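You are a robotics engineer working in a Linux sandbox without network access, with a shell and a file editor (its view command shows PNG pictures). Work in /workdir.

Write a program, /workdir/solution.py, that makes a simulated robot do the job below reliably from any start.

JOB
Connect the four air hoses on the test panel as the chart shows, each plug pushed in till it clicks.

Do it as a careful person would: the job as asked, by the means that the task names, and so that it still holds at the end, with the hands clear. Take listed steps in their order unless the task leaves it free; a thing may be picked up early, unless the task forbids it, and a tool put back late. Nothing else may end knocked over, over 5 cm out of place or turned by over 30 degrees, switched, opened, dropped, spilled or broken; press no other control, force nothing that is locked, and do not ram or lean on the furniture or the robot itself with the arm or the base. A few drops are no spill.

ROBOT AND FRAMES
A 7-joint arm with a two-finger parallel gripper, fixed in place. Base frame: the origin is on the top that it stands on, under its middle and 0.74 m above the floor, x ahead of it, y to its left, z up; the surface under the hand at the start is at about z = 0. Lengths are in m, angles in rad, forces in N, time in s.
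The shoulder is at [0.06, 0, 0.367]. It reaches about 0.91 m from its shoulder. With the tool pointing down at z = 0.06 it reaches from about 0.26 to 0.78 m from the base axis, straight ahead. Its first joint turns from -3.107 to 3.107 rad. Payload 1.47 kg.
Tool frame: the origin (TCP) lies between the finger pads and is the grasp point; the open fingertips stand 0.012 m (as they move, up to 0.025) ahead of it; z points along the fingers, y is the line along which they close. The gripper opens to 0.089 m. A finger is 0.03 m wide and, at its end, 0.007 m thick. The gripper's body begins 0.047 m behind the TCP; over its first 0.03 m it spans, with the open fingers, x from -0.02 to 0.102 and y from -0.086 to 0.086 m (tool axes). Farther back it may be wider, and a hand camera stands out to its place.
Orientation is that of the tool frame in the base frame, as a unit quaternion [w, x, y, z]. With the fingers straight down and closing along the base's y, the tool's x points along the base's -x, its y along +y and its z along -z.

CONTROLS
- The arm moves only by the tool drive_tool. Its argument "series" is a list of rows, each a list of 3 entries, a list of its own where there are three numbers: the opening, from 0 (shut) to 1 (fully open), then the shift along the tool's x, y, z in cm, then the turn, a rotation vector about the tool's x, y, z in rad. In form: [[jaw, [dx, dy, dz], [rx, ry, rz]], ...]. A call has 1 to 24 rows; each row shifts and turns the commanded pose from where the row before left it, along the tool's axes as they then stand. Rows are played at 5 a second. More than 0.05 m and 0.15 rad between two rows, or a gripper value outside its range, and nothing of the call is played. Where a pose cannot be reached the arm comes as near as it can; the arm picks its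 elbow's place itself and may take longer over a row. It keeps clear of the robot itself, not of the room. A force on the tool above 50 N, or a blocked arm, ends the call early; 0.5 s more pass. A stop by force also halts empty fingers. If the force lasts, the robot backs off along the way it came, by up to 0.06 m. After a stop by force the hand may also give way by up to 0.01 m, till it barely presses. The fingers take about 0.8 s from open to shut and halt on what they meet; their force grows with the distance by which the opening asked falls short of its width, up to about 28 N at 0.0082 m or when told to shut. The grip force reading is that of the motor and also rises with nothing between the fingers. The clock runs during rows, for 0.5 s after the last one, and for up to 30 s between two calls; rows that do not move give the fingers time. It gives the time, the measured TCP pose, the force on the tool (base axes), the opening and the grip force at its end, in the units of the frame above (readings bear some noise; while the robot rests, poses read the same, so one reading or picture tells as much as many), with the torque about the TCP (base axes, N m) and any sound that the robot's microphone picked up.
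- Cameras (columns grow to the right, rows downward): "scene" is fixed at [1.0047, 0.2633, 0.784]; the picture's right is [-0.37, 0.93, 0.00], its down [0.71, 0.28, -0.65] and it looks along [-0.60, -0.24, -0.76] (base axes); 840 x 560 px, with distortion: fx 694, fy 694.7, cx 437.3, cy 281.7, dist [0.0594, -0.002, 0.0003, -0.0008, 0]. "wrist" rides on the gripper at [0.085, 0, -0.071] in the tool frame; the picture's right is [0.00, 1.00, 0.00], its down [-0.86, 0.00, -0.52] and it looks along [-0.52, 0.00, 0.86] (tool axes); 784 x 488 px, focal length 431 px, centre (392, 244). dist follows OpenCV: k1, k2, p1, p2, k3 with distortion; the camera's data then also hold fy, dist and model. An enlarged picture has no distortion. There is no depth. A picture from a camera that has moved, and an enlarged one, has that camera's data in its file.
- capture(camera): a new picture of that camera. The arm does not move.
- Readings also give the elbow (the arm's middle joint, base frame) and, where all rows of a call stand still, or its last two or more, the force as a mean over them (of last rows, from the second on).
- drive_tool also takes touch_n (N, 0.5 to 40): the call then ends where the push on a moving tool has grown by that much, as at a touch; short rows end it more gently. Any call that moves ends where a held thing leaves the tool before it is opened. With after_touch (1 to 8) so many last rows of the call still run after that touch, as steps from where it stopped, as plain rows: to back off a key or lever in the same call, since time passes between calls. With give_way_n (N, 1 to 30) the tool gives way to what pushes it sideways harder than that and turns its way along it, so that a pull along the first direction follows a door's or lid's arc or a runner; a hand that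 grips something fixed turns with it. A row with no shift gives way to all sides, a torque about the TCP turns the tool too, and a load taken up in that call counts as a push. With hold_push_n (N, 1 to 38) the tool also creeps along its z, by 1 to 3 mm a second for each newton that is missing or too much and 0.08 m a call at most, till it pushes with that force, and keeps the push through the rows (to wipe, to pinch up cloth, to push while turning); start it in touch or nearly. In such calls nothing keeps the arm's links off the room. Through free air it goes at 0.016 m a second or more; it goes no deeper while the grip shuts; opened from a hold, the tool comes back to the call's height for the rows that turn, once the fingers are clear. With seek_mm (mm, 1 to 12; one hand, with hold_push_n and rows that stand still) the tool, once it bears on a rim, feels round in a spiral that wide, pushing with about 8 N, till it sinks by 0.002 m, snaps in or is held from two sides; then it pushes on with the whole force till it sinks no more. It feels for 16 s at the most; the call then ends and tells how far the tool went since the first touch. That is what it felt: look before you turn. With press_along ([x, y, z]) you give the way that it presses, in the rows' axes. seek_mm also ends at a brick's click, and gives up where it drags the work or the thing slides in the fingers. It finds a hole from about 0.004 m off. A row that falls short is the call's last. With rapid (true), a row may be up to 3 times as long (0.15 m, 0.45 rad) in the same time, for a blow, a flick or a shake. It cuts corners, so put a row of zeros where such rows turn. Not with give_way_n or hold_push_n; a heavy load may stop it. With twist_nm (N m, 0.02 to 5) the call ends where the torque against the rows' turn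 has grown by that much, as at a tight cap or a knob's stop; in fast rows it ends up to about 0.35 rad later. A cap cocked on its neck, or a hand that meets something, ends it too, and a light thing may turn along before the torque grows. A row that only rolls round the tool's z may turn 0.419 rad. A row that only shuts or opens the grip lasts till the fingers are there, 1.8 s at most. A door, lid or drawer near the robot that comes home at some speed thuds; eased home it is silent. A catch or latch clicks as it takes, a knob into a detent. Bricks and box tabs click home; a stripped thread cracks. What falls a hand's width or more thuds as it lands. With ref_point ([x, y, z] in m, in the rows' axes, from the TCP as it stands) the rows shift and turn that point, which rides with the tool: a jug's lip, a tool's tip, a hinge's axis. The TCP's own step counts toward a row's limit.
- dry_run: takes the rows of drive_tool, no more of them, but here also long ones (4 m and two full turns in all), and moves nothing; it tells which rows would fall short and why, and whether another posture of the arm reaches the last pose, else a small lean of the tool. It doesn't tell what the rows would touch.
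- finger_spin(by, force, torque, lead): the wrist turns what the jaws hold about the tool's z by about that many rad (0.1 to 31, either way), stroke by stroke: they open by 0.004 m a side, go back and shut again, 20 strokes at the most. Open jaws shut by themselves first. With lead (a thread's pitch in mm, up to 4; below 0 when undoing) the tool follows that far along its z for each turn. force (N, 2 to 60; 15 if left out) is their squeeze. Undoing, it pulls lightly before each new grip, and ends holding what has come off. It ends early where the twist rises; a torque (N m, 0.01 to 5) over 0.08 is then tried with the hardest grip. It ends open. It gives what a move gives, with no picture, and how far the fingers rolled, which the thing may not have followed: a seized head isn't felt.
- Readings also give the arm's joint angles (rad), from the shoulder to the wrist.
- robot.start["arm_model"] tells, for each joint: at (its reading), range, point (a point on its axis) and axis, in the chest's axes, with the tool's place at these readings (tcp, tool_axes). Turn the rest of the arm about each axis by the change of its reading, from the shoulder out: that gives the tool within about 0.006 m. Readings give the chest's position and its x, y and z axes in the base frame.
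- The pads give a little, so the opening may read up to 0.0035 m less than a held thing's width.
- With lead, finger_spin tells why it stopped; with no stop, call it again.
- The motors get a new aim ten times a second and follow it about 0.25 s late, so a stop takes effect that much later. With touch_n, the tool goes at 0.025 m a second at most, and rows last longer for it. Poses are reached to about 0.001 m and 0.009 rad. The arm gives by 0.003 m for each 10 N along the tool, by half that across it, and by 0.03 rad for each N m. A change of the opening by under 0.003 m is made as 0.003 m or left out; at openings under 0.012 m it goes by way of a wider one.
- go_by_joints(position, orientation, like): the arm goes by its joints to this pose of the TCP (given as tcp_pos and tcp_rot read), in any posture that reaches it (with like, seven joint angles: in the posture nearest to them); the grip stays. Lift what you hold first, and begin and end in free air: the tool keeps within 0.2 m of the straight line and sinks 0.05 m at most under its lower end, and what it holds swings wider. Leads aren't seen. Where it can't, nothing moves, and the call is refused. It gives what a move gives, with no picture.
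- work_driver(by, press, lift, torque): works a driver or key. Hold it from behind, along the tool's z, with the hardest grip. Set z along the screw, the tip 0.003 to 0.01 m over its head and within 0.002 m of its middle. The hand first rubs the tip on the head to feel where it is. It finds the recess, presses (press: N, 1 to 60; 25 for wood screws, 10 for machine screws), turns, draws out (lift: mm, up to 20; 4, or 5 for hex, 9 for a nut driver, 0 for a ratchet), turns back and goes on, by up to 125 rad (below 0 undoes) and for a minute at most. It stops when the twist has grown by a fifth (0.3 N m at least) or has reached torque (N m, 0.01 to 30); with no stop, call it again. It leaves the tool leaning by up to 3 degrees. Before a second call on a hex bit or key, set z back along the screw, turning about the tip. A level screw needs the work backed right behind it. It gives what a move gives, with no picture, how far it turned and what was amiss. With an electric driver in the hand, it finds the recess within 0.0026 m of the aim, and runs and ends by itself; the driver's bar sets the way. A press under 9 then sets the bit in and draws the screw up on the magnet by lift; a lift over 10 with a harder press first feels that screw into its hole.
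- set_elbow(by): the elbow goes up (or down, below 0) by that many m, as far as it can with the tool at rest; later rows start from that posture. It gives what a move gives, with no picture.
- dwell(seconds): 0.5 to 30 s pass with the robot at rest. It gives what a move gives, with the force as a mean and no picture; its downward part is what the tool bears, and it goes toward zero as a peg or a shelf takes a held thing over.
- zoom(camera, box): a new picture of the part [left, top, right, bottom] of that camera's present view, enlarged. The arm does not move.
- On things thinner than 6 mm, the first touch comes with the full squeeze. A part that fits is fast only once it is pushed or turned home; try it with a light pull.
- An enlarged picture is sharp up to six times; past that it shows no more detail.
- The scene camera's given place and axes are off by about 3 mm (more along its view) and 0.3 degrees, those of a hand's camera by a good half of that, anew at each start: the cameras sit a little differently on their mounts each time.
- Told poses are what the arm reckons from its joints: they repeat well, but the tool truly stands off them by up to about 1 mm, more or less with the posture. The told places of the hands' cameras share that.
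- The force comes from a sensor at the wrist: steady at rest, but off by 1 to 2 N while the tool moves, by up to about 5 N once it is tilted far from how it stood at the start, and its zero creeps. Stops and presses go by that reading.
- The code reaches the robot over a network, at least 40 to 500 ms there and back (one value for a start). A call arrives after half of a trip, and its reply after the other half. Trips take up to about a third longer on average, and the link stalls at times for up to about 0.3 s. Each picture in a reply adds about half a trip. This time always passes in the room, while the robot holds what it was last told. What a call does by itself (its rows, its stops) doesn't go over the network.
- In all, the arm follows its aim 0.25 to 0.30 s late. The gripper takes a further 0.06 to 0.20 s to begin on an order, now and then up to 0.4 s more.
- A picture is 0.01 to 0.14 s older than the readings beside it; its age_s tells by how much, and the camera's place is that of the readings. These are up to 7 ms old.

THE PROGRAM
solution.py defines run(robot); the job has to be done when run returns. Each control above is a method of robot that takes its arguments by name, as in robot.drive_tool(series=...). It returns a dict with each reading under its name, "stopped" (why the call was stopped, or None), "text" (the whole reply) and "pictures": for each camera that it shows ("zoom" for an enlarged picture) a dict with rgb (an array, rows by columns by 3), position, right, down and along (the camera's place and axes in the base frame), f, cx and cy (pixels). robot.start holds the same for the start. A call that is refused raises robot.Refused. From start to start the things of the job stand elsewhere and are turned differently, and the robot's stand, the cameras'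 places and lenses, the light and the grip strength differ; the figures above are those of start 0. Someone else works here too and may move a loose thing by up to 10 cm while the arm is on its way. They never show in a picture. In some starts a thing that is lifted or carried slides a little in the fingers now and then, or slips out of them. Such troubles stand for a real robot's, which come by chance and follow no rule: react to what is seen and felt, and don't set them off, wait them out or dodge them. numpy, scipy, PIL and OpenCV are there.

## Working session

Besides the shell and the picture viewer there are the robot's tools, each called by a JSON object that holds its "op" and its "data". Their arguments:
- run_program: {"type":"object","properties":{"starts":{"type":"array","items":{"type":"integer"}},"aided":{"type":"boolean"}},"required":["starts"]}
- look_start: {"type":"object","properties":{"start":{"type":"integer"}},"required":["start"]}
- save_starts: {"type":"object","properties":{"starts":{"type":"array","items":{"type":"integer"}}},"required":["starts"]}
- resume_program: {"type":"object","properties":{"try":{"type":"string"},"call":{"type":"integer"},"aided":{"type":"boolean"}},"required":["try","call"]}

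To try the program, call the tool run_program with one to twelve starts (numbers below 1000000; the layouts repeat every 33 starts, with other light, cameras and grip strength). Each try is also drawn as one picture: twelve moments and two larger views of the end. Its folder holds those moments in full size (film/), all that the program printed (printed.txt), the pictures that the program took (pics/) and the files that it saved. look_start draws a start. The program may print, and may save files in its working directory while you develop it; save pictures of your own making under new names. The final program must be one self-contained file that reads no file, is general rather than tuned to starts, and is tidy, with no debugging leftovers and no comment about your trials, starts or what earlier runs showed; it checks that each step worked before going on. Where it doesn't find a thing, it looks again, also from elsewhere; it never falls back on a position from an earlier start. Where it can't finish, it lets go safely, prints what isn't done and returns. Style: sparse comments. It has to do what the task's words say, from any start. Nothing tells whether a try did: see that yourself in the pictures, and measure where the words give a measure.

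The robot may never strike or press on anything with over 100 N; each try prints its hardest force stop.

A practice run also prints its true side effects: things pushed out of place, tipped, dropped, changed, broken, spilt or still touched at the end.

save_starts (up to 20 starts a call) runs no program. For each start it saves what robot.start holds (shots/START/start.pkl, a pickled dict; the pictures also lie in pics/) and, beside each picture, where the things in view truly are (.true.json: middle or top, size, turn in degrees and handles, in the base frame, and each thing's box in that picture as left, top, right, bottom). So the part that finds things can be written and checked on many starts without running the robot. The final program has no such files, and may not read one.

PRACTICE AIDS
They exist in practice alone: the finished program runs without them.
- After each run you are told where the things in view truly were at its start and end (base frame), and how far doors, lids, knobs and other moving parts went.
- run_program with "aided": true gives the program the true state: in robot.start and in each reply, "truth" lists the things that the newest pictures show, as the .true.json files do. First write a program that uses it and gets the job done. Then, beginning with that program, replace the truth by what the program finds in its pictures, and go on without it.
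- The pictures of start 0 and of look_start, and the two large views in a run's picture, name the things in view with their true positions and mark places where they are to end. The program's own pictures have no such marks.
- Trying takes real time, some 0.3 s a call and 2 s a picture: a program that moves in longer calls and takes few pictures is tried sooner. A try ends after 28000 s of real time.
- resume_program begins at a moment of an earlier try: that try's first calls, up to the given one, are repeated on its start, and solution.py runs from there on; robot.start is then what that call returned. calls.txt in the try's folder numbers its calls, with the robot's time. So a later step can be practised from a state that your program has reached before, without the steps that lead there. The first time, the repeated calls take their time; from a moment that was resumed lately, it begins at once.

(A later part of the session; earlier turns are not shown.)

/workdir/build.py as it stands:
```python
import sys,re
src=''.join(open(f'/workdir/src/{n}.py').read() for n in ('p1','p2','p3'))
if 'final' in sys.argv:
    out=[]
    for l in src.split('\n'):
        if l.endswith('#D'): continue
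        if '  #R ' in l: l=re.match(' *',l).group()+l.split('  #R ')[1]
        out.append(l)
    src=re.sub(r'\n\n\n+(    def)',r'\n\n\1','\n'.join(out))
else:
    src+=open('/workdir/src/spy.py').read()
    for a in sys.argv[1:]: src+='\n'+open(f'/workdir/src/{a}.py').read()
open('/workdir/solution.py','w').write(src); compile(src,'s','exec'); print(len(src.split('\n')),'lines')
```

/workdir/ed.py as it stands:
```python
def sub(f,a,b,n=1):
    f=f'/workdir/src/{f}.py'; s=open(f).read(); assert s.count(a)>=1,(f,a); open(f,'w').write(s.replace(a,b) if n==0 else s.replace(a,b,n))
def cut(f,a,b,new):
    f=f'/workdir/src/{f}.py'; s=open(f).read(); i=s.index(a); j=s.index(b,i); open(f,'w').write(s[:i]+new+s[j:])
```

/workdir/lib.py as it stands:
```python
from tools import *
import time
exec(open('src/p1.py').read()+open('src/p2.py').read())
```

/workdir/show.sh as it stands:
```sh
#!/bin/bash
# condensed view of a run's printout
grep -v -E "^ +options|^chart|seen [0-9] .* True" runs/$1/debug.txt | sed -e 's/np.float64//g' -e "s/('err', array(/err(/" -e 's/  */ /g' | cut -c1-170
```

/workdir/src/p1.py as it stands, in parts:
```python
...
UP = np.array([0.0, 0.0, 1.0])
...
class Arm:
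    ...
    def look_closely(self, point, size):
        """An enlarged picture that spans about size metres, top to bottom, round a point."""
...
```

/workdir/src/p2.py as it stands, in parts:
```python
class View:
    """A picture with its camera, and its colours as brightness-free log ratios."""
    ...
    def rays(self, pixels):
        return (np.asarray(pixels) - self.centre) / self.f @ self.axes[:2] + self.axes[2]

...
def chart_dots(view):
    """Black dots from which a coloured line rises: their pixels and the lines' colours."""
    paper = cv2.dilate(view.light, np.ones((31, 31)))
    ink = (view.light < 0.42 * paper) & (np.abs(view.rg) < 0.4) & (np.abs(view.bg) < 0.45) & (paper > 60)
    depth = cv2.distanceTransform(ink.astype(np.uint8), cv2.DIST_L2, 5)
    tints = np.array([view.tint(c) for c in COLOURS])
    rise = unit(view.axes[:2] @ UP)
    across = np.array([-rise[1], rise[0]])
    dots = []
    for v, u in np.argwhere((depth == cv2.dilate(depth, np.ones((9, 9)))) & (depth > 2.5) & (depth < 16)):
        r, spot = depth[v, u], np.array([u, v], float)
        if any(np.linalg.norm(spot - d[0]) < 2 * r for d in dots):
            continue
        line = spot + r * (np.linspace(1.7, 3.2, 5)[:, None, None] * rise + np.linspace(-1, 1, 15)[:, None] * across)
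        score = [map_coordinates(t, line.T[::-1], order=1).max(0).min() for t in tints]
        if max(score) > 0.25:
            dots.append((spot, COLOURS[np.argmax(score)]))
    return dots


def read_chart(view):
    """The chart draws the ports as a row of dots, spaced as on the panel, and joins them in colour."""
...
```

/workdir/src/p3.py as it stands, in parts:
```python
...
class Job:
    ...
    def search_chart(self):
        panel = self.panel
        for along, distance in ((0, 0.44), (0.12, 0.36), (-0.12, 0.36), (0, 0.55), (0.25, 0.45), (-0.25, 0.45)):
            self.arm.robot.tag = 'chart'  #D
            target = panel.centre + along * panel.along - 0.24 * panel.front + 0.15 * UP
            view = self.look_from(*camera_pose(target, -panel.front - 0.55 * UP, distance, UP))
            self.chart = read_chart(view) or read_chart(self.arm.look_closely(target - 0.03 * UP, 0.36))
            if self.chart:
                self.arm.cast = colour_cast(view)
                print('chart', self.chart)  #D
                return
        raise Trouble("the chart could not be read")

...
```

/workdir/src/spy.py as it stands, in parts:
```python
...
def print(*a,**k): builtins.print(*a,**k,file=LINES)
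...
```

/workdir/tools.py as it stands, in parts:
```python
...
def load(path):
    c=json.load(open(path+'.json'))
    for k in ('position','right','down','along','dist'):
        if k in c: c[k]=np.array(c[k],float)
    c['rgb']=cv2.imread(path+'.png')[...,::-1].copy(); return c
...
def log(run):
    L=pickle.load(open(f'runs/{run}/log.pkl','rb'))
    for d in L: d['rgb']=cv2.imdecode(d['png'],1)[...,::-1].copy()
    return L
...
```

View /workdir/v.png

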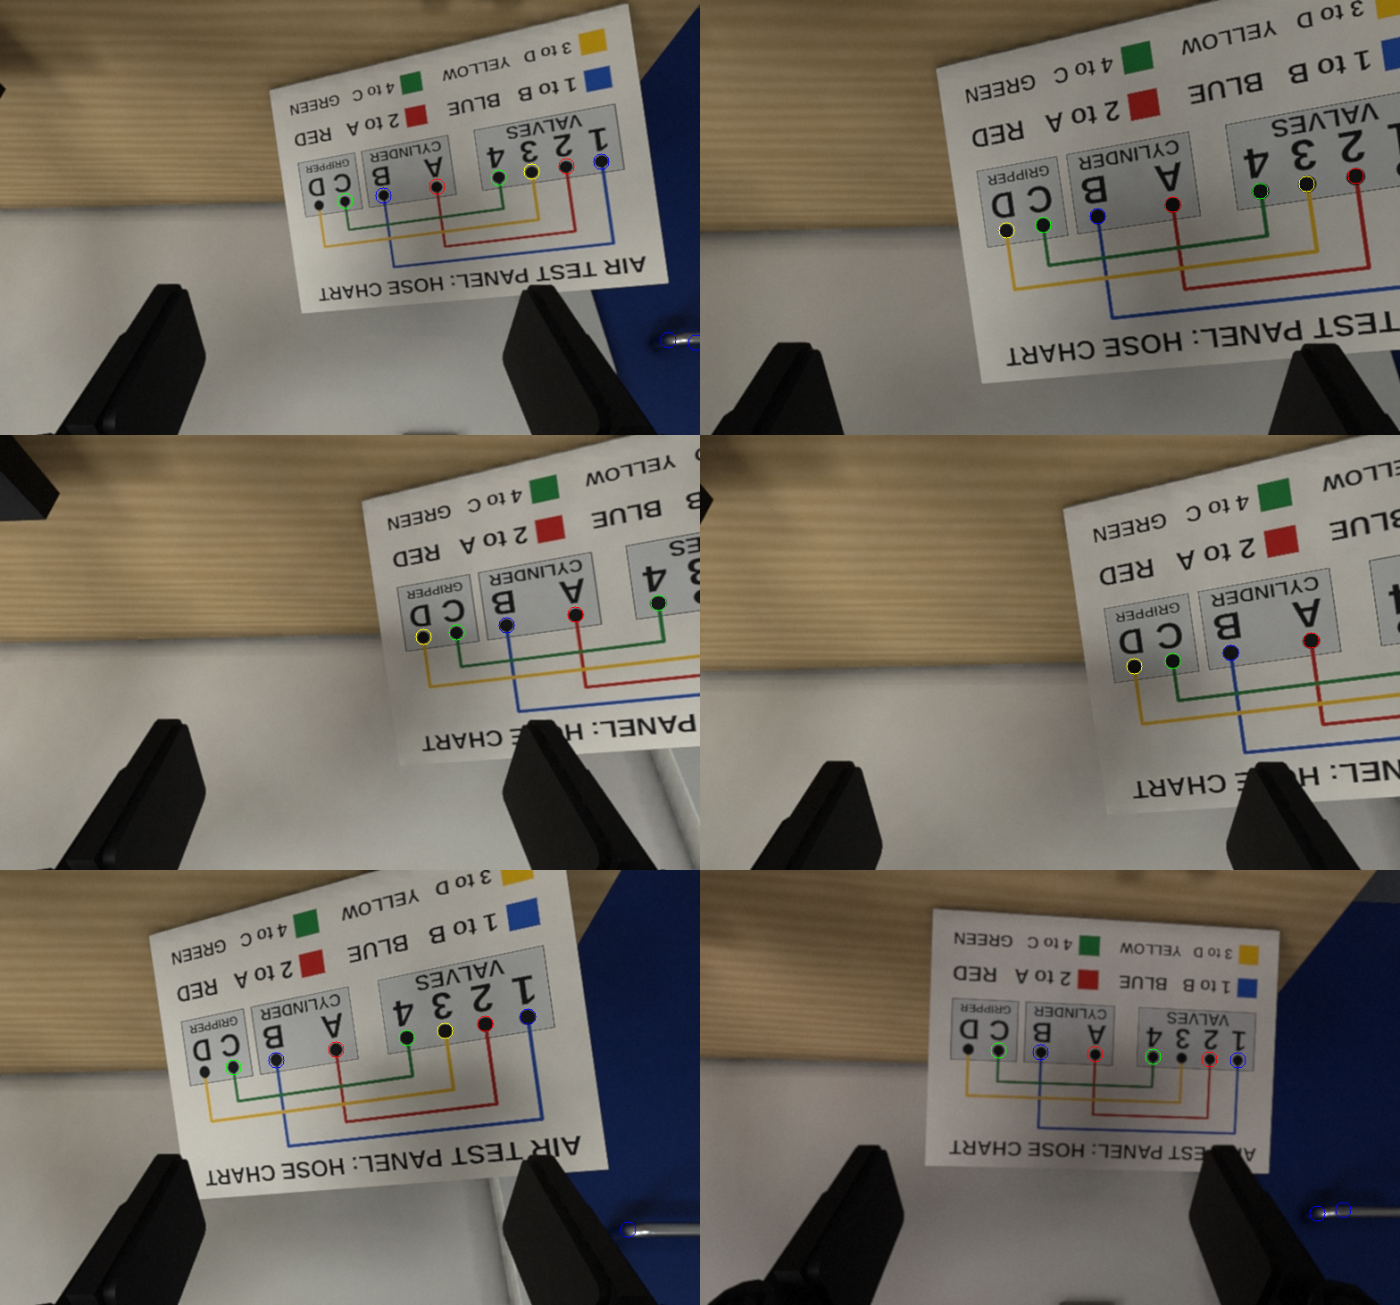

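```bash
cd /workdir && python - <<'E'
from ed import *
sub('p2','if max(score) > 0.25:','if max(score) > 0.1:')
sub('p3','''            self.chart = read_chart(view) or read_chart(self.arm.look_closely(target - 0.03 * UP, 0.36))
''','''            self.chart = read_chart(view)
            if not self.chart and len(dots := chart_dots(view)) >= 4:
                target = view.origin + distance * view.rays(np.median([spot for spot, _ in dots], 0))
                self.chart = read_chart(self.arm.look_closely(target, 0.3))
''')
E
cat > t12.py <<'E'
from lib import *
import glob
ref={'1': 'blue', '2': 'red', '3': 'yellow', '4': 'green', 'A': 'red', 'B': 'blue', 'C': 'green', 'D': 'yellow'}
out=[]
for f in sorted(glob.glob('runs/01[0-9]*/log.pkl')):
    L=[d for d in pickle.load(open(f,'rb')) if d['tag']=='chart']
    for d in L:
        d['rgb']=cv2.imdecode(d['png'],1)[...,::-1].copy(); v=View(d); t=time.time(); c=read_chart(v)
        out.append(('+' if c==ref else '-' if c is None else 'WRONG')+str(len(chart_dots(v)))+d['cam'][0]+('!' if time.time()-t>3 else ''))
    out.append('|')
print(*out)
E
python t12.py; python --version
```

```text
+9w | +10w | +14w | +10w | +10w | +10w | +12w | +11w | +10w | +8w | +9w | +9w | +15w | +10w | +9w | +11w | +9w | +10w | +11w | +9w | +11w -7z -5w -4z +9w +11z | +25w | +10w | +13w | +20w | +18w | +10w | +10w | +14w +10z | +9w | +8w +8z | +9w | +9w | +13w | +9w | +9w | +9w +8z | +14w | +9w | +10w +8z | +22w | +10w | +13w | +9w | +20w | -17w -14z -22w -15z -18w -18z -26w -12z -25w -16z -19w -7z | +12w |
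Python 3.13.15
```

```bash
cd /workdir && python build.py portdrops
```

```text
1381 lines
```

{"op": "run_program", "data": {"starts": [4,30,32,36,38,40], "aided": true}}

```text
start 4: the program ran to its end; ended at 1911 s after 1129 calls; force stops 0; side effects: none; picture: runs/020_start4/film.png
truly, at the start (base frame, m): blue air hose middle [0.542, 0.083, 0.012]; blue hose plug middle [0.769, 0.078, 0.016], turned -91.0 degrees; blue hose plug middle [0.314, 0.088, 0.016], turned -91.0 degrees; red air hose middle [0.54, 0.002, 0.012]; red hose plug middle [0.767, -0.004, 0.016], turned -91.0 degrees; red hose plug middle [0.312, 0.006, 0.016], turned -91.0 degrees; yellow air hose middle [0.542, 0.124, 0.012]; yellow hose plug middle [0.77, 0.119, 0.016], turned -91.0 degrees; yellow hose plug middle [0.315, 0.129, 0.016], turned -91.0 degrees; green air hose middle [0.541, 0.042, 0.012]; green hose plug middle [0.768, 0.037, 0.016], turned -91.0 degrees; green hose plug middle [0.313, 0.047, 0.016], turned -91.0 degrees; air test panel middle [0.641, -0.114, 0.021], turned 177.0 degrees; hose board middle [0.541, 0.068, 0.005], turned 179.0 degrees; hose chart middle [0.621, -0.359, 0.133], turned 167.0 degrees
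truly, at the end (base frame, m): blue air hose middle [0.696, -0.138, 0.127]; blue hose plug middle [0.818, -0.098, 0.053], turned -2.0 degrees; blue hose plug middle [0.559, -0.084, 0.052], turned 110.0 degrees; red air hose middle [0.682, -0.155, 0.127]; red hose plug middle [0.781, -0.096, 0.052], turned -57.0 degrees; red hose plug middle [0.628, -0.088, 0.052], turned 66.0 degrees; yellow air hose middle [0.587, -0.084, 0.089]; yellow hose plug middle [0.742, -0.093, 0.053], turned -26.0 degrees; yellow hose plug middle [0.467, -0.079, 0.052], turned 20.0 degrees; green air hose middle [0.592, -0.148, 0.124]; green hose plug middle [0.704, -0.092, 0.052], turned -70.0 degrees; green hose plug middle [0.505, -0.081, 0.052], turned 65.0 degrees; hose board middle [0.541, 0.068, 0.005], turned 179.0 degrees
seated 8 {'TESTDROP': 2, 'Trying': 10, 'not where': 2, 'short': 1, 'put down': 16, 'try 1 0': 1, 'DRAWN': 9}
All four hoses are connected.

start 30: the program ran to its end; ended at 684 s after 480 calls; force stops 0; side effects: none; picture: runs/020_start30/film.png
truly, at the start (base frame, m): blue air hose middle [0.488, 0.257, 0.012]; blue hose plug middle [0.715, 0.257, 0.016], turned -90.0 degrees; blue hose plug middle [0.26, 0.256, 0.016], turned -90.0 degrees; red air hose middle [0.488, 0.175, 0.012]; red hose plug middle [0.716, 0.175, 0.016], turned -90.0 degrees; red hose plug middle [0.26, 0.174, 0.016], turned -90.0 degrees; yellow air hose middle [0.488, 0.298, 0.012]; yellow hose plug middle [0.715, 0.298, 0.016], turned -90.0 degrees; yellow hose plug middle [0.26, 0.297, 0.016], turned -90.0 degrees; green air hose middle [0.488, 0.216, 0.012]; green hose plug middle [0.716, 0.216, 0.016], turned -90.0 degrees; green hose plug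 middle [0.26, 0.215, 0.016], turned -90.0 degrees; hose board middle [0.488, 0.241, 0.005], turned -180.0 degrees
truly, at the end (base frame, m): blue air hose middle [0.638, 0.066, 0.102]; blue hose plug middle [0.751, 0.067, 0.052], turned -11.0 degrees; blue hose plug middle [0.491, 0.068, 0.052], turned 113.0 degrees; red air hose middle [0.619, 0.003, 0.131]; red hose plug middle [0.713, 0.067, 0.052], turned -56.0 degrees; red hose plug middle [0.56, 0.067, 0.053], turned 67.0 degrees; yellow air hose middle [0.525, 0.03, 0.136]; yellow hose plug middle [0.674, 0.067, 0.053], turned -67.0 degrees; yellow hose plug middle [0.399, 0.069, 0.052], turned 66.0 degrees; green air hose middle [0.539, 0.007, 0.129]; green hose plug middle [0.637, 0.067, 0.052], turned -68.0 degrees; green hose plug middle [0.436, 0.068, 0.052], turned 133.0 degrees; hose board middle [0.488, 0.241, 0.005], turned -180.0 degrees
seated 8 {'TESTDROP': 2, 'Trying': 2, 'way of': 2, 'put down': 2, 'try 1 0': 1}
All four hoses are connected.

start 32: the program ran to its end; ended at 2396 s after 1592 calls; force stops 0; side effects: none; picture: runs/020_start32/film.png
truly, at the start (base frame, m): blue air hose middle [0.604, 0.144, 0.012]; blue hose plug middle [0.832, 0.139, 0.016], turned -91.0 degrees; blue hose plug middle [0.376, 0.148, 0.016], turned -91.0 degrees; red air hose middle [0.603, 0.062, 0.012]; red hose plug middle [0.83, 0.057, 0.016], turned -91.0 degrees; red hose plug middle [0.375, 0.066, 0.016], turned -91.0 degrees; yellow air hose middle [0.605, 0.185, 0.012]; yellow hose plug middle [0.833, 0.18, 0.016], turned -91.0 degrees; yellow hose plug middle [0.377, 0.189, 0.016], turned -91.0 degrees; green air hose middle [0.603, 0.103, 0.012]; green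 hose plug middle [0.831, 0.098, 0.016], turned -91.0 degrees; green hose plug middle [0.376, 0.107, 0.016], turned -91.0 degrees; hose board middle [0.604, 0.129, 0.005], turned 179.0 degrees; air test panel middle [0.576, -0.073, 0.021], turned 176.0 degrees
truly, at the end (base frame, m): blue air hose middle [0.62, -0.077, 0.046]; blue hose plug middle [0.695, -0.062, 0.019], turned -13.0 degrees; blue hose plug middle [0.723, -0.001, 0.007], turned 114.0 degrees; red air hose middle [0.634, -0.155, 0.14]; red hose plug middle [0.737, -0.114, 0.052], turned -77.0 degrees; red hose plug middle [0.587, -0.086, 0.052], turned 57.0 degrees; yellow air hose middle [0.576, -0.029, 0.039]; yellow hose plug middle [0.713, -0.147, 0.024], turned 132.0 degrees; yellow hose plug middle [0.408, 0.088, 0.017], turned 18.0 degrees; green air hose middle [0.578, -0.144, 0.084]; green hose plug middle [0.662, -0.1, 0.052], turned -33.0 degrees; green hose plug middle [0.465, -0.063, 0.052], turned 102.0 degrees; hose board middle [0.604, 0.129, 0.005], turned 179.0 degrees
seated 7 {'TESTDROP': 2, 'Trying': 37, 'not where': 7, 'HEARD': 4, 'short': 2, 'way of': 7, 'put down': 12, 'DRAWN': 17}
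Not connected: port D.

start 36: the program ran to its end; ended at 611 s after 450 calls; force stops 0; side effects: none; picture: runs/020_start36/film.png
truly, at the start (base frame, m): blue air hose middle [0.578, 0.256, 0.012]; blue hose plug middle [0.805, 0.258, 0.016], turned -89.0 degrees; blue hose plug middle [0.35, 0.253, 0.016], turned -89.0 degrees; red air hose middle [0.579, 0.174, 0.012]; red hose plug middle [0.806, 0.176, 0.016], turned -89.0 degrees; red hose plug middle [0.351, 0.171, 0.016], turned -89.0 degrees; yellow air hose middle [0.577, 0.297, 0.012]; yellow hose plug middle [0.805, 0.299, 0.016], turned -89.0 degrees; yellow hose plug middle [0.349, 0.294, 0.016], turned -89.0 degrees; green air hose middle [0.578, 0.214, 0.012]; green hose plug middle [0.806, 0.217, 0.016], turned -89.0 degrees; green hose plug middle [0.35, 0.212, 0.016], turned -89.0 degrees; hose board middle [0.578, 0.24, 0.005], turned -179.0 degrees; air test panel middle [0.531, 0.032, 0.021], turned -176.0 degrees
truly, at the end (base frame, m): blue air hose middle [0.599, 0.025, 0.101]; blue hose plug middle [0.705, 0.07, 0.052], turned -20.0 degrees; blue hose plug middle [0.446, 0.053, 0.052], turned 162.0 degrees; red air hose middle [0.552, 0.066, 0.06]; red hose plug middle [0.667, 0.067, 0.052], turned -109.0 degrees; red hose plug middle [0.516, 0.057, 0.053], turned 70.0 degrees; yellow air hose middle [0.482, 0.021, 0.138]; yellow hose plug middle [0.629, 0.065, 0.052], turned -65.0 degrees; yellow hose plug middle [0.354, 0.046, 0.052], turned 72.0 degrees; green air hose middle [0.526, 0.013, 0.079]; green hose plug middle [0.592, 0.062, 0.052], turned -19.0 degrees; green hose plug middle [0.392, 0.049, 0.052], turned 116.0 degrees; hose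 board middle [0.578, 0.24, 0.005], turned -179.0 degrees
seated 8 {'TESTDROP': 2, 'Trying': 3, 'put down': 2}
All four hoses are connected.

start 38: the program ran to its end; ended at 602 s after 441 calls; force stops 0; side effects: none; picture: runs/020_start38/film.png
truly, at the start (base frame, m): blue air hose middle [0.581, 0.199, 0.012]; blue hose plug middle [0.809, 0.208, 0.016], turned -88.0 degrees; blue hose plug middle [0.354, 0.189, 0.016], turned -88.0 degrees; red air hose middle [0.585, 0.117, 0.012]; red hose plug middle [0.812, 0.126, 0.016], turned -88.0 degrees; red hose plug middle [0.357, 0.107, 0.016], turned -88.0 degrees; yellow air hose middle [0.579, 0.24, 0.012]; yellow hose plug middle [0.807, 0.249, 0.016], turned -88.0 degrees; yellow hose plug middle [0.352, 0.23, 0.016], turned -88.0 degrees; green air hose middle [0.583, 0.158, 0.012]; green hose plug middle [0.81, 0.167, 0.016], turned -88.0 degrees; green hose plug middle [0.355, 0.148, 0.016], turned -88.0 degrees; air test panel middle [0.548, -0.02, 0.021], turned -179.0 degrees; hose board middle [0.582, 0.183, 0.005], turned -178.0 degrees; hose chart middle [0.626, -0.262, 0.133], turned 178.0 degrees
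truly, at the end (base frame, m): blue air hose middle [0.58, -0.015, 0.114]; blue hose plug middle [0.724, 0.011, 0.052], turned 67.0 degrees; blue hose plug middle [0.464, 0.004, 0.052], turned -33.0 degrees; red air hose middle [0.588, -0.057, 0.123]; red hose plug middle [0.686, 0.01, 0.052], turned -66.0 degrees; red hose plug middle [0.534, 0.006, 0.052], turned 70.0 degrees; yellow air hose middle [0.489, 0.002, 0.105]; yellow hose plug middle [0.648, 0.009, 0.052], turned -67.0 degrees; yellow hose plug middle [0.372, 0.002, 0.052], turned 69.0 degrees; green air hose middle [0.538, -0.049, 0.082]; green hose plug middle [0.61, 0.008, 0.052], turned -22.0 degrees; green hose plug middle [0.41, 0.003, 0.052], turned 114.0 degrees; hose board middle [0.582, 0.183, 0.005], turned -178.0 degrees
seated 8 {'TESTDROP': 2, 'Trying': 4, 'not where': 1, 'put down': 1, 'DRAWN': 1}
All four hoses are connected.

start 40: the program ran to its end; ended at 681 s after 500 calls; force stops 0; side effects: none; picture: runs/020_start40/film.png
truly, at the start (base frame, m): blue air hose middle [0.548, 0.244, 0.012]; blue hose plug middle [0.775, 0.232, 0.016], turned -93.0 degrees; blue hose plug middle [0.321, 0.255, 0.016], turned -93.0 degrees; red air hose middle [0.544, 0.162, 0.012]; red hose plug middle [0.771, 0.15, 0.016], turned -93.0 degrees; red hose plug middle [0.316, 0.173, 0.016], turned -93.0 degrees; yellow air hose middle [0.55, 0.285, 0.012]; yellow hose plug middle [0.778, 0.273, 0.016], turned -93.0 degrees; yellow hose plug middle [0.323, 0.296, 0.016], turned -93.0 degrees; green air hose middle [0.546, 0.203, 0.012]; green hose plug middle [0.773, 0.191, 0.016], turned -93.0 degrees; green hose plug middle [0.318, 0.214, 0.016], turned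 -93.0 degrees; hose chart middle [0.556, -0.2, 0.133], turned 171.0 degrees; air test panel middle [0.589, 0.026, 0.021], turned -176.0 degrees
truly, at the end (base frame, m): blue air hose middle [0.651, 0.056, 0.104]; blue hose plug middle [0.763, 0.064, 0.052], turned -7.0 degrees; blue hose plug middle [0.503, 0.046, 0.052], turned 118.0 degrees; red air hose middle [0.636, -0.007, 0.134]; red hose plug middle [0.725, 0.062, 0.052], turned -54.0 degrees; red hose plug middle [0.573, 0.051, 0.052], turned 71.0 degrees; yellow air hose middle [0.539, 0.02, 0.144]; yellow hose plug middle [0.687, 0.059, 0.052], turned -64.0 degrees; yellow hose plug middle [0.412, 0.039, 0.052], turned 72.0 degrees; green air hose middle [0.541, 0.007, 0.153]; green hose plug middle [0.649, 0.056, 0.052], turned -64.0 degrees; green hose plug middle [0.449, 0.042, 0.052], turned 113.0 degrees; hose board middle [0.547, 0.229, 0.005], turned 177.0 degrees
seated 8 {'TESTDROP': 2, 'Trying': 3, 'way of': 1, 'put down': 1, 'refused': 2}
All four hoses are connected.
```

```bash
cd /workdir && ./show.sh 020_start32 | grep -v "^ seen\|^ try 0 0\|^ pressed\|^\[\|by way\|firm\|held moved\|touch\|hose \|^ call" | grep -m1 -A75 TESTDROP | cut -c1-130; python - <<'E'
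import pickle,numpy as np
L=pickle.load(open('/workdir/runs/020_start32/log.pkl','rb')); last=None
for d in L:
    for t in d['truth'] or []:
        if t['name']=='air test panel' and (last is None or np.linalg.norm(np.array(t['centre'])-last)>0.001): last=np.array(t['centre']); print(d['n'],d['tag'],last,t.get('turn'))
E
```

```text
 TESTDROP 261 port yellow3 2 [0.6788, -0.0346, 0.1285] 0.0
Trying again: the yellow plug did not get into port 3.
== yellow 3 [ 0.725 -0.12 0.012] [-0.153 -0.06 -0.03 ] [0.966 0.259 0. ] 2
Trying again: the yellow plug is not where it seemed to be.
Trying again: a yellow plug is out of sight.
 DRAWN True [ 0.069 0.056 -0.007] [0.003 0.13 0. ] [0.003 0.129 0. ] 0.0027 [ 0. -0.1 0.2]
== yellow 3 [ 0.691 -0.108 0.012] [-0.119 -0.051 -0.03 ] [ 0.5 -0.866 0. ] 2
Trying again: the yellow plug is not where it seemed to be.
== yellow 3 [0.407 0.168 0.012] [ 0.187 0.201 -0.03 ] [-0.866 0.5 0. ] 1
 ring 61 1.08 [-1.2 1.5 0.8]
 ring 61 0.77 [-1.1 1.9 0.8]
 SEATED yellow 3 offset [ -0.7 0.3 -10.3] az 0 t 433.4
== blue 1 [0.804 0.119 0.012] [-0.213 0.185 -0.03 ] [0.707 0.707 0. ] 1
 ring 61 1.1 [-1.3 2.2 0.6]
 TESTDROP 393 port blue1 3 [0.7497, -0.0373, 0.0996] 0.0027
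 ring 61 0.77 [-1.3 2.1 0.5]
 put down [0.742 0.134 0.012] [ 0.817 0.577 -0. ] 2.4
Trying again: the blue plug did not get into port 1.
== blue 1 [0.744 0.146 0.012] [-0.151 0.207 -0.03 ] [-0.131 0.991 0. ] 1
 put down [0.7 0.168 0.012] [ 0.702 0.712 -0. ] 0.8
== blue 1 [0.705 0.159 0.012] [-0.111 0.217 -0.03 ] [-0.383 0.924 0. ] 1
 put down [0.768 0.087 0.012] [ 0.906 0.423 -0. ] 1.4
== blue 1 [0.773 0.081 0.012] [-0.185 0.145 -0.03 ] [-0.131 0.991 0. ] 1
 put down [0.743 0.149 0.012] [ 0.795 0.606 -0. ] 0.8
== blue 1 [0.76 0.142 0.012] [-0.167 0.204 -0.03 ] [0. 1. 0.] 1
 short [-0.038 -0.005 0.074] [0.001 0.01 0.002] [-0.182 1.408 0.648 0.372 0.194 1.447 -1.646] [0.3 2. 0.9]
 short [-0.001 -0.001 0.008] [ 0.005 -0.005 -0.002] [-0.169 1.6 0.62 0.414 0.208 1.328 -1.841] [0.4 1.6 1.3]
Trying again: the blue plug was missed.
 DRAWN True [-0.167 0.182 -0.007] [0.099 0.13 0. ] [ 0.1 0.129 -0. ] 0.0027 [-0.3 0.6 0.1]
== blue 1 [0.46 0.084 0.012] [ 0.127 0.122 -0.03 ] [-0.991 -0.131 0. ] 1
 ring 61 1.09 [-1.7 2.1 0.8]
 ring 61 0.79 [-1.5 2.4 1. ]
 SEATED blue 1 offset [ -0.6 0.3 -10.8] az 12 t 744.7
== yellow D [ 0.686 -0.105 0.012] [-0.113 -0.048 -0.03 ] [-0.609 -0.793 0. ] 1
Trying again: the yellow plug lies out of reach.
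 DRAWN False [-0.201 0.031 0.034] [-0.044 0.13 0. ] [-0.201 0.031 0.034] 0.0 [0. 0.2 0. ]
 DRAWN True [-0.105 0. 0.095] [0.042 0.13 0. ] [-0.106 -0.001 0.084] 0.0027 [ 0.4 -0.7 1.7]
== yellow D [ 0.687 -0.104 0.012] [-0.114 -0.047 -0.03 ] [ 0.609 -0.793 0. ] 1
Trying again: the yellow plug lies out of reach.
 HEARD 627 pop draw yellow
 DRAWN True [-0.122 -0.04 0.049] [0.03 0.13 0. ] [-0.123 -0.04 0.05 ] 0.0148 [ 0.9 0.3 -0.1]
== yellow D [ 0.708 -0.152 0.012] [-0.139 -0.093 -0.03 ] [-0.259 0.966 0. ] 1
Trying again: the yellow plug is not where it seemed to be.
== yellow D [ 0.73 -0.155 0.012] [-0.161 -0.094 -0.03 ] [-0.383 0.924 0. ] 1
Trying again: the yellow plug is not where it seemed to be.
 HEARD 697 pop draw yellow
 DRAWN True [-0.13 -0.056 0.075] [0.026 0.13 0. ] [-0.132 -0.058 0.074] 0.0032 [-1.7 -2. -1.7]
== yellow D [ 0.706 -0.158 0.012] [-0.137 -0.099 -0.03 ] [0. 1. 0.] 1
Trying again: the yellow plug is not where it seemed to be.
== yellow D [ 0.707 -0.136 0.012] [-0.136 -0.077 -0.03 ] [0.131 0.991 0. ] 1
Trying again: the yellow plug is not where it seemed to be.
 DRAWN True [-0.119 -0.042 0.052] [0.029 0.13 0. ] [-0.12 -0.043 0.056] 0.0024 [-1.5 0.2 -1.3]
== yellow D [ 0.706 -0.157 0.012] [-0.138 -0.098 -0.03 ] [0. 1. 0.] 1
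Trying again: the yellow plug is not where it seemed to be.
== yellow D [ 0.708 -0.135 0.012] [-0.137 -0.076 -0.03 ] [0.131 0.991 0. ] 1
Trying again: the yellow plug lies out of reach.
 DRAWN True [-0.125 -0.056 0.026] [0.019 0.13 0. ] [-0.126 -0.055 0.027] 0.0148 [ 1.4 2. -0.5]
== yellow D [ 0.707 -0.157 0.012] [-0.138 -0.098 -0.03 ] [-0.259 0.966 0. ] 1
Trying again: the yellow plug lies out of reach.
 DRAWN True [-0.123 -0.054 0.042] [0.017 0.13 0. ] [-0.125 -0.053 0.042] 0.0145 [ 2.2 1.7 -0.4]
== yellow D [ 0.707 -0.156 0.012] [-0.138 -0.097 -0.03 ] [-0.259 0.966 0. ] 1
Trying again: the yellow plug lies out of reach.
 DRAWN True [-0.129 -0.062 0.072] [0.031 0.13 0. ] [-0.13 -0.062 0.072] 0.0032 [0.7 2.7 0.9]
== yellow D [ 0.706 -0.156 0.012] [-0.138 -0.097 -0.03 ] [-0.259 0.966 0. ] 1
Trying again: the yellow plug lies out of reach.
 DRAWN True [-0.123 -0.054 0.037] [0.019 0.13 0. ] [-0.125 -0.053 0.037] 0.0148 [ 1.6 1.7 -0.6]
== yellow D [ 0.707 -0.155 0.012] [-0.138 -0.097 -0.03 ] [-0.259 0.966 0. ] 1
Trying again: the yellow plug lies out of reach.
 DRAWN True [-0.128 -0.061 0.07 ] [0.032 0.13 0. ] [-0.129 -0.06 0.068] 0.0032 [0.5 2. 1.3]
== yellow D [ 0.707 -0.155 0.012] [-0.138 -0.096 -0.03 ] [-0.131 0.991 0. ] 1
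Trying again: the yellow plug lies out of reach.
 DRAWN True [-0.122 -0.052 0.045] [0.018 0.13 0. ] [-0.124 -0.051 0.045] 0.0145 [ 3. 1.2 -0.5]
== yellow D [ 0.707 -0.152 0.012] [-0.138 -0.094 -0.03 ] [-0.259 0.966 0. ] 1
Trying again: the yellow plug lies out of reach.
 DRAWN True [-0.118 -0.035 0.06 ] [0.04 0.13 0. ] [-0.12 -0.036 0.059] 0.0027 [0.5 1.3 1.8]
== yellow D [ 0.708 -0.153 0.012] [-0.139 -0.094 -0.03 ] [-0.131 0.991 0. ] 1
4 panel [ 0.576 -0.073  0.021] None
636 draw yellow [ 0.597 -0.114  0.021] None
1026 look yellowD [ 0.596 -0.114  0.021] None
```

```bash
cd /workdir; ls; cat build.py; wc -l src/*.py; cat ed.py; cat show.sh
```

```text
__pycache__
base.py
build.py
ed.py
exp1.py
exp2.py
exp3.py
kin.py
lib.py
model0.py
ov.py
pics
runs
shots
show.sh
solution.py
solution_v1.py
src
src_v1
start0
t1.py
t10.py
t11.py
t12.py
t2.py
t3.py
t4.py
t5.py
t6.py
t7.py
t8.py
t9.py
t9.txt
t_col.py
t_kin.py
tmp
tools.py
v.png
v1.png
import sys,re
src=''.join(open(f'/workdir/src/{n}.py').read() for n in ('p1','p2','p3'))
if 'final' in sys.argv:
    out=[]
    for l in src.split('\n'):
        if l.endswith('#D'): continue
        if '  #R ' in l: l=re.match(' *',l).group()+l.split('  #R ')[1]
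        out.append(l)
    src=re.sub(r'\n\n\n+(    def)',r'\n\n\1','\n'.join(out))
else:
    src+=open('/workdir/src/spy.py').read()
    for a in sys.argv[1:]: src+='\n'+open(f'/workdir/src/{a}.py').read()
open('/workdir/solution.py','w').write(src); compile(src,'s','exec'); print(len(src.split('\n')),'lines')
  117 src/aided.py
   14 src/drops.py
   33 src/exp_ins.py
    8 src/only_chart.py
  257 src/p1.py
  389 src/p2.py
  678 src/p3.py
   16 src/portdrops.py
   39 src/spy.py
 1551 total
def sub(f,a,b,n=1):
    f=f'/workdir/src/{f}.py'; s=open(f).read(); assert s.count(a)>=1,(f,a); open(f,'w').write(s.replace(a,b) if n==0 else s.replace(a,b,n))
def cut(f,a,b,new):
    f=f'/workdir/src/{f}.py'; s=open(f).read(); i=s.index(a); j=s.index(b,i); open(f,'w').write(s[:i]+new+s[j:])
#!/bin/bash
# condensed view of a run's printout
grep -v -E "^ +options|^chart|seen [0-9] .* True" runs/$1/debug.txt | sed -e 's/np.float64//g' -e "s/('err', array(/err(/" -e 's/  */ /g' | cut -c1-170
```

```bash
cd /workdir; cat src/p1.py
```

```text
"""Connects the four air hoses on the test panel as the chart shows."""
from contextlib import suppress
from itertools import permutations, product

import cv2
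import numpy as np
from scipy.ndimage import gaussian_filter1d, map_coordinates
from scipy.optimize import least_squares
from scipy.spatial.transform import Rotation

UP = np.array([0.0, 0.0, 1.0])
COLOURS = ("red", "green", "blue", "yellow")

# Panel: its ports along the row, the height of their faces and the radius of their brass rings.
PORTS = dict(zip("1234ABCD", (-0.176, -0.138, -0.1, -0.062, 0.014, 0.084, 0.138, 0.176)))
PORT_Z, RING_R = 0.042, 0.00793
COILS = ((-0.156, -0.076, -0.02), (-0.081, -0.076, -0.02))
# Plate, blocks, valves, jaws and the room left for chart and wall: (along, along, front, front, top).
PANEL_BOXES = ((-0.21, 0.21, -0.087, 0.033, 0.010), (-0.196, 0.195, -0.02, 0.026, 0.042),
               (-0.18, -0.056, -0.09, 0.0, 0.038), (0.117, 0.195, -0.075, 0.0, 0.042),
               (-0.42, 0.42, -0.6, -0.115, 0.08), (-0.42, 0.42, -0.6, -0.16, 0.27),
               (-1.0, 1.0, -1.0, -0.37, 2.0))
STAND_BOX = (-0.3, 0.14, -0.135, 0.215, 0.10)
BOARD_Z = 0.009

# Plug, measured along its axis from the back of its coloured grip.
GRIP_LEN, TIP, PLUG_R = 0.022, 0.040, 0.007
GRIP_RIMS = ((0.0, 0.0055), (0.002, 0.0069), (GRIP_LEN, 0.0071))

# Hand: the fingers lean against the plug's axis, so that a plug taken lying flat can be stood
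# upright. Their lowest corner reaches DIP past the axis, HOLD_AT from the back of the grip.
LEAN, HOLD_AT, DIP = np.radians(42), 0.006, 0.0055
FULL_GAP, FINGER_HALF, FINGER_TIP = 0.089, 0.015, 0.024
CAMERA = np.array([0.085, 0.0, -0.0713])
CAMERA_AXES = np.array([[0.0, 1.0, 0.0], [-0.856, 0.0, -0.517], [-0.517, 0.0, 0.856]])
FOCAL, PICTURE = 431.3, np.array([784, 488])
# Outline of an open finger in the wrist picture (pixels from its middle), and its distance.
FINGER_EDGES = np.array([[(-240.6, 115.3), (-213.1, 75.6)], [(-207.0, 71.5), (-189.7, 71.5)],
                         [(-176.4, 82.7), (-160.1, 143.9)], [(-160.1, 155.1), (-168.3, 180.6)]])
FINGER_DEPTH = 0.113


class Trouble(Exception):
    """A step did not work."""


class NotThere(Trouble):
    """A close look showed no plug where one seemed to be."""


class OutOfReach(Trouble):
    """A plug is hidden, or lies where the fingers cannot get at it."""


def unit(v):
    v = np.asarray(v, float)
    return v / np.linalg.norm(v)


def heading(angle):
    return np.array([np.cos(angle), np.sin(angle), 0.0])


def turn(rotvec):
    return Rotation.from_rotvec(rotvec).as_matrix()


def rotvec(matrix):
    return Rotation.from_matrix(matrix).as_rotvec()


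def frame(z, x):
    z = unit(z)
    x = unit(np.asarray(x, float) - z * (np.asarray(x, float) @ z))
    return np.column_stack([x, np.cross(z, x), z])


def hand_frame(nose, side, lean=LEAN):
    """Tool axes for a plug that points along nose, with the hand on the given side of it."""
    return frame(nose, side) @ turn([0, -lean, 0])


def between(start, end, steps):
    """Poses along the straight way from start to end."""
    spin = rotvec(start[1].T @ end[1])
    return [(start[0] + t * (end[0] - start[0]), start[1] @ turn(t * spin))
            for t in np.linspace(0, 1, steps + 1)[1:]]


def hand_balls(gap):
    """Balls (x, y, z, radius) in the tool frame that trace the fingers, the body and the wrist."""
    finger = [(x, sign * (gap / 2 + y), z, r) for sign in (-1, 1) for x in (-0.0135, 0, 0.0135)
              for y, z, r in ((0.0015, 0.0225, 0.0015), (0.0055, 0.0225, 0.0015), (0.005, 0.011, 0.002),
                              (0.011, 0.0, 0.003), (0.012, -0.013, 0.004), (0.02, -0.028, 0.006))]
    body = [(x, y, -0.062, 0.015) for x in (-0.005, 0.025, 0.055, 0.087) for y in (-0.022, 0, 0.022)]
    links = [(0, sign * (0.028 + gap / 2), -0.055, 0.016) for sign in (-1, 1)]
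    wrist = [(0, 0, z, 0.046) for z in (-0.12, -0.16, -0.2)] + [(0.07, 0, -0.1, 0.03)]
    return np.array(finger + body + links + wrist)


class Kinematics:
    """Forward and inverse kinematics for many joint vectors at once."""

    def __init__(self, model, chest):
        self.at = np.array(model["at"])
        self.low, self.high = np.array(model["range"]).T
        self.points = np.array(model["point"]) + chest
        self.axes = np.array([unit(a) for a in model["axis"]])
        self.tcp = np.array(model["tcp"]) + chest
        self.tool = Rotation.from_matrix(np.array(model["tool_axes"]).T).as_matrix()
        self.cross = [np.cross(np.eye(3), a) for a in self.axes]

    def forward(self, q):
        n = len(q)
        rot, shift = np.tile(np.eye(3), (n, 1, 1)), np.zeros((n, 3))
        points, axes = np.empty((n, 7, 3)), np.empty((n, 7, 3))
        angle = (q - self.at)[:, :, None, None]
        sin, vers = np.sin(angle), 1 - np.cos(angle)
        for i, k in enumerate(self.cross):
            points[:, i] = rot @ self.points[i] + shift
            axes[:, i] = rot @ self.axes[i]
            rot = rot @ (np.eye(3) + sin[:, i] * k + vers[:, i] * (k @ k))
            shift = points[:, i] - rot @ self.points[i]
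        return rot @ self.tcp + shift, rot @ self.tool, points, axes

    def room(self, q):
        return np.minimum(q - self.low, self.high - q)

    def solve(self, pos, rot, q, steps, pull=0.1, margin=0.1):
        """Damped least squares; the spare freedom keeps the elbow up and joints off their ends."""
        for step in range(steps):
            p, r, points, axes = self.forward(q)
            miss = np.hstack([pos - p, 0.3 * rotvec(rot @ r.transpose(0, 2, 1))])
            jac_t = np.concatenate([np.cross(axes, p[:, None] - points), 0.3 * axes], 2)
            jac = jac_t.transpose(0, 2, 1)
            room = self.room(q) - margin
            weighted = np.clip(room / 0.2, 0.05, 1)[:, :, None] * jac_t
            inverse = weighted @ np.linalg.inv(jac @ weighted + 2e-5 * np.eye(6))
            dq = (inverse @ miss[:, :, None])[:, :, 0]
            if step < steps - 6:
                wish = 0.5 * np.sign(self.low + self.high - 2 * q) * np.clip(0.45 - room, 0, 1)
                wish[:, 2] -= pull * q[:, 2]
                dq += wish - (inverse @ (jac @ wish[:, :, None]))[:, :, 0]
            dq *= np.minimum(1, 0.4 / (1e-9 + np.abs(dq).max(1, keepdims=True)))
            q = np.clip(q + dq, self.low + margin, self.high - margin)
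        return q, np.linalg.norm(miss, axis=1)

    def strain(self, q):
        return (q[:, 2] ** 2 + 8 * (np.clip(0.5 - self.room(q), 0, 1) ** 2).sum(1)
                + 0.1 * q[:, 4] ** 2 + 5 * np.clip(0.75 - q[:, 3], 0, 1) ** 2)

    def postures(self, pos, rot):
        """Joint vectors that reach the pose, the easiest first."""
        bearing = np.arctan2(pos[1], pos[0])
        wrists = ((0, 1), (-1.3, 0.8), (1.3, 0.8), (0, -0.6), (1.3, -0.6), (-1.3, -0.6))
        seeds = np.array([[bearing - 0.6 * swing, 0.7, swing, 1.7, q5, q6, q7]
                          for swing in (-0.4, 0.4) for q5, q6 in wrists for q7 in (-2.3, 0, 2.3)])
        q, miss = self.solve(pos, rot, seeds, 45)
        q = q[(miss < 5e-4) & (np.abs(q[:, 2]) < 1.3) & (np.abs(q[:, 0]) < 1.8)]
        return q[np.argsort(self.strain(q))]

    def follow(self, q, poses):
        """Carries postures through a row of poses; gives the worst strain on the way too."""
        worst = np.zeros(len(q))
        for pos, rot in poses:
            new, miss = self.solve(pos, rot, q, 9, 0.05)
            jump = np.abs(new - q).max(1)
            worst = np.maximum(worst, self.strain(new) + 1e3 * (miss > 2e-3) + 3 * np.clip(jump - 0.5, 0, 9))
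            q = new
        return q, worst


class Arm:
    """Moves the robot and keeps track of its commanded and measured pose."""

    def __init__(self, robot):
        self.robot = robot
        self.kin = Kinematics(robot.start["arm_model"], np.array(robot.start["chest position"]))
        self.jaw = float(np.clip(robot.start["finger_gap"] / FULL_GAP, 0, 1))
        self.heard = ""
        self.mount, self.cast = np.zeros(3), np.zeros(2)
        self.read(robot.start)
        self.aim = (self.pos, self.rot)

    def read(self, reply):
        """Takes in a reply; tells whether its call ran to the end."""
        w, x, y, z = reply["tcp_rot"]
        self.pos, self.rot = np.array(reply["tcp_pos"]), Rotation.from_quat([x, y, z, w]).as_matrix()
        self.joints = np.array(reply["joint angles"])
        self.force, self.gap = np.array(reply["force"]), reply["finger_gap"]
        self.heard += str(reply.get("heard", ""))
        if reply["stopped"]:
            self.aim = (self.pos, self.rot)
        return not reply["stopped"]

    def drive(self, poses, step=0.035, **options):
        """Runs the commanded pose straight through the poses; tells whether nothing stopped it."""
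        rows = []
        for pos, rot in poses:
            shift, spin = pos - self.aim[0], rotvec(self.aim[1].T @ rot)
            n = int(max(1, np.ceil(np.linalg.norm(shift) / step), np.ceil(np.linalg.norm(spin) / 0.11)))
            rows += [[self.jaw, (100 * shift / n @ self.aim[1] @ turn(spin * i / n)).tolist(), (spin / n).tolist()]
                     for i in range(n)]
            self.aim = (pos, rot)
        return all(self.read(self.robot.drive_tool(series=rows[i:i + 24], **options))
                   for i in range(0, len(rows), 24))

    def go(self, *poses, **options):
        """A move through free air; tells whether the tool got to the last pose."""
        if not self.drive(poses, **options):
            return False
        pos, rot = poses[-1]
        if np.linalg.norm(self.pos - pos) < 0.007 and np.linalg.norm(rotvec(self.rot.T @ rot)) < 0.05:
            return True
        print('      short', self.pos - pos, rotvec(self.rot.T @ rot), self.joints, self.force)  #D
        self.aim = (self.pos, self.rot)
        return False

    def settle(self):
        for _ in range(6):
            pos = self.pos
            if not self.drive([self.aim]) or np.linalg.norm(self.pos - pos) < 0.0005:
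                break

    def shift(self, by, **options):
        return self.drive([(self.aim[0] + by, self.aim[1])], **options)

    def open_to(self, gap):
        self.jaw = float(np.clip(gap / FULL_GAP, 0, 1))
        self.drive([self.aim])

    def swing(self, joints, pieces=1):
        """Goes by the joints, in shorter pieces if the whole way is refused; tells if it got there."""
        way = np.linspace(self.joints, joints, pieces + 1)[1:]
        for pos, rot, like in zip(*self.kin.forward(way)[:2], way):
            x, y, z, w = Rotation.from_matrix(rot).as_quat().tolist()
            try:
                reply = self.robot.go_by_joints(position=pos.tolist(), orientation=[w, x, y, z], like=like.tolist())
            except self.robot.Refused as e:  #R except self.robot.Refused:
                print('      refused', pieces, e)  #D
                return pieces == 1 and self.swing(joints, 5)
            self.aim = (pos, rot)
            if not self.read(reply):
                return False
        return True

    def look(self):
        return View(self.robot.capture(camera="wrist")["pictures"]["wrist"], self.mount, self.cast)

    def look_closely(self, point, size):
        """An enlarged picture that spans about size metres, top to bottom, round a point."""
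        seen = CAMERA_AXES @ ((point - self.pos) @ self.rot - CAMERA) - self.mount
        depth = max(seen[2], 0.05)
        half = PICTURE * np.clip(size * FOCAL / depth / PICTURE[1], 1 / 6, 0.95) / 2
        middle = np.clip(PICTURE / 2 + FOCAL * seen[:2] / depth, half, PICTURE - half)
        box = [int(round(b)) for b in (*(middle - half), *(middle + half))]
        return View(self.robot.zoom(camera="wrist", box=box)["pictures"]["zoom"], self.mount, self.cast)
```

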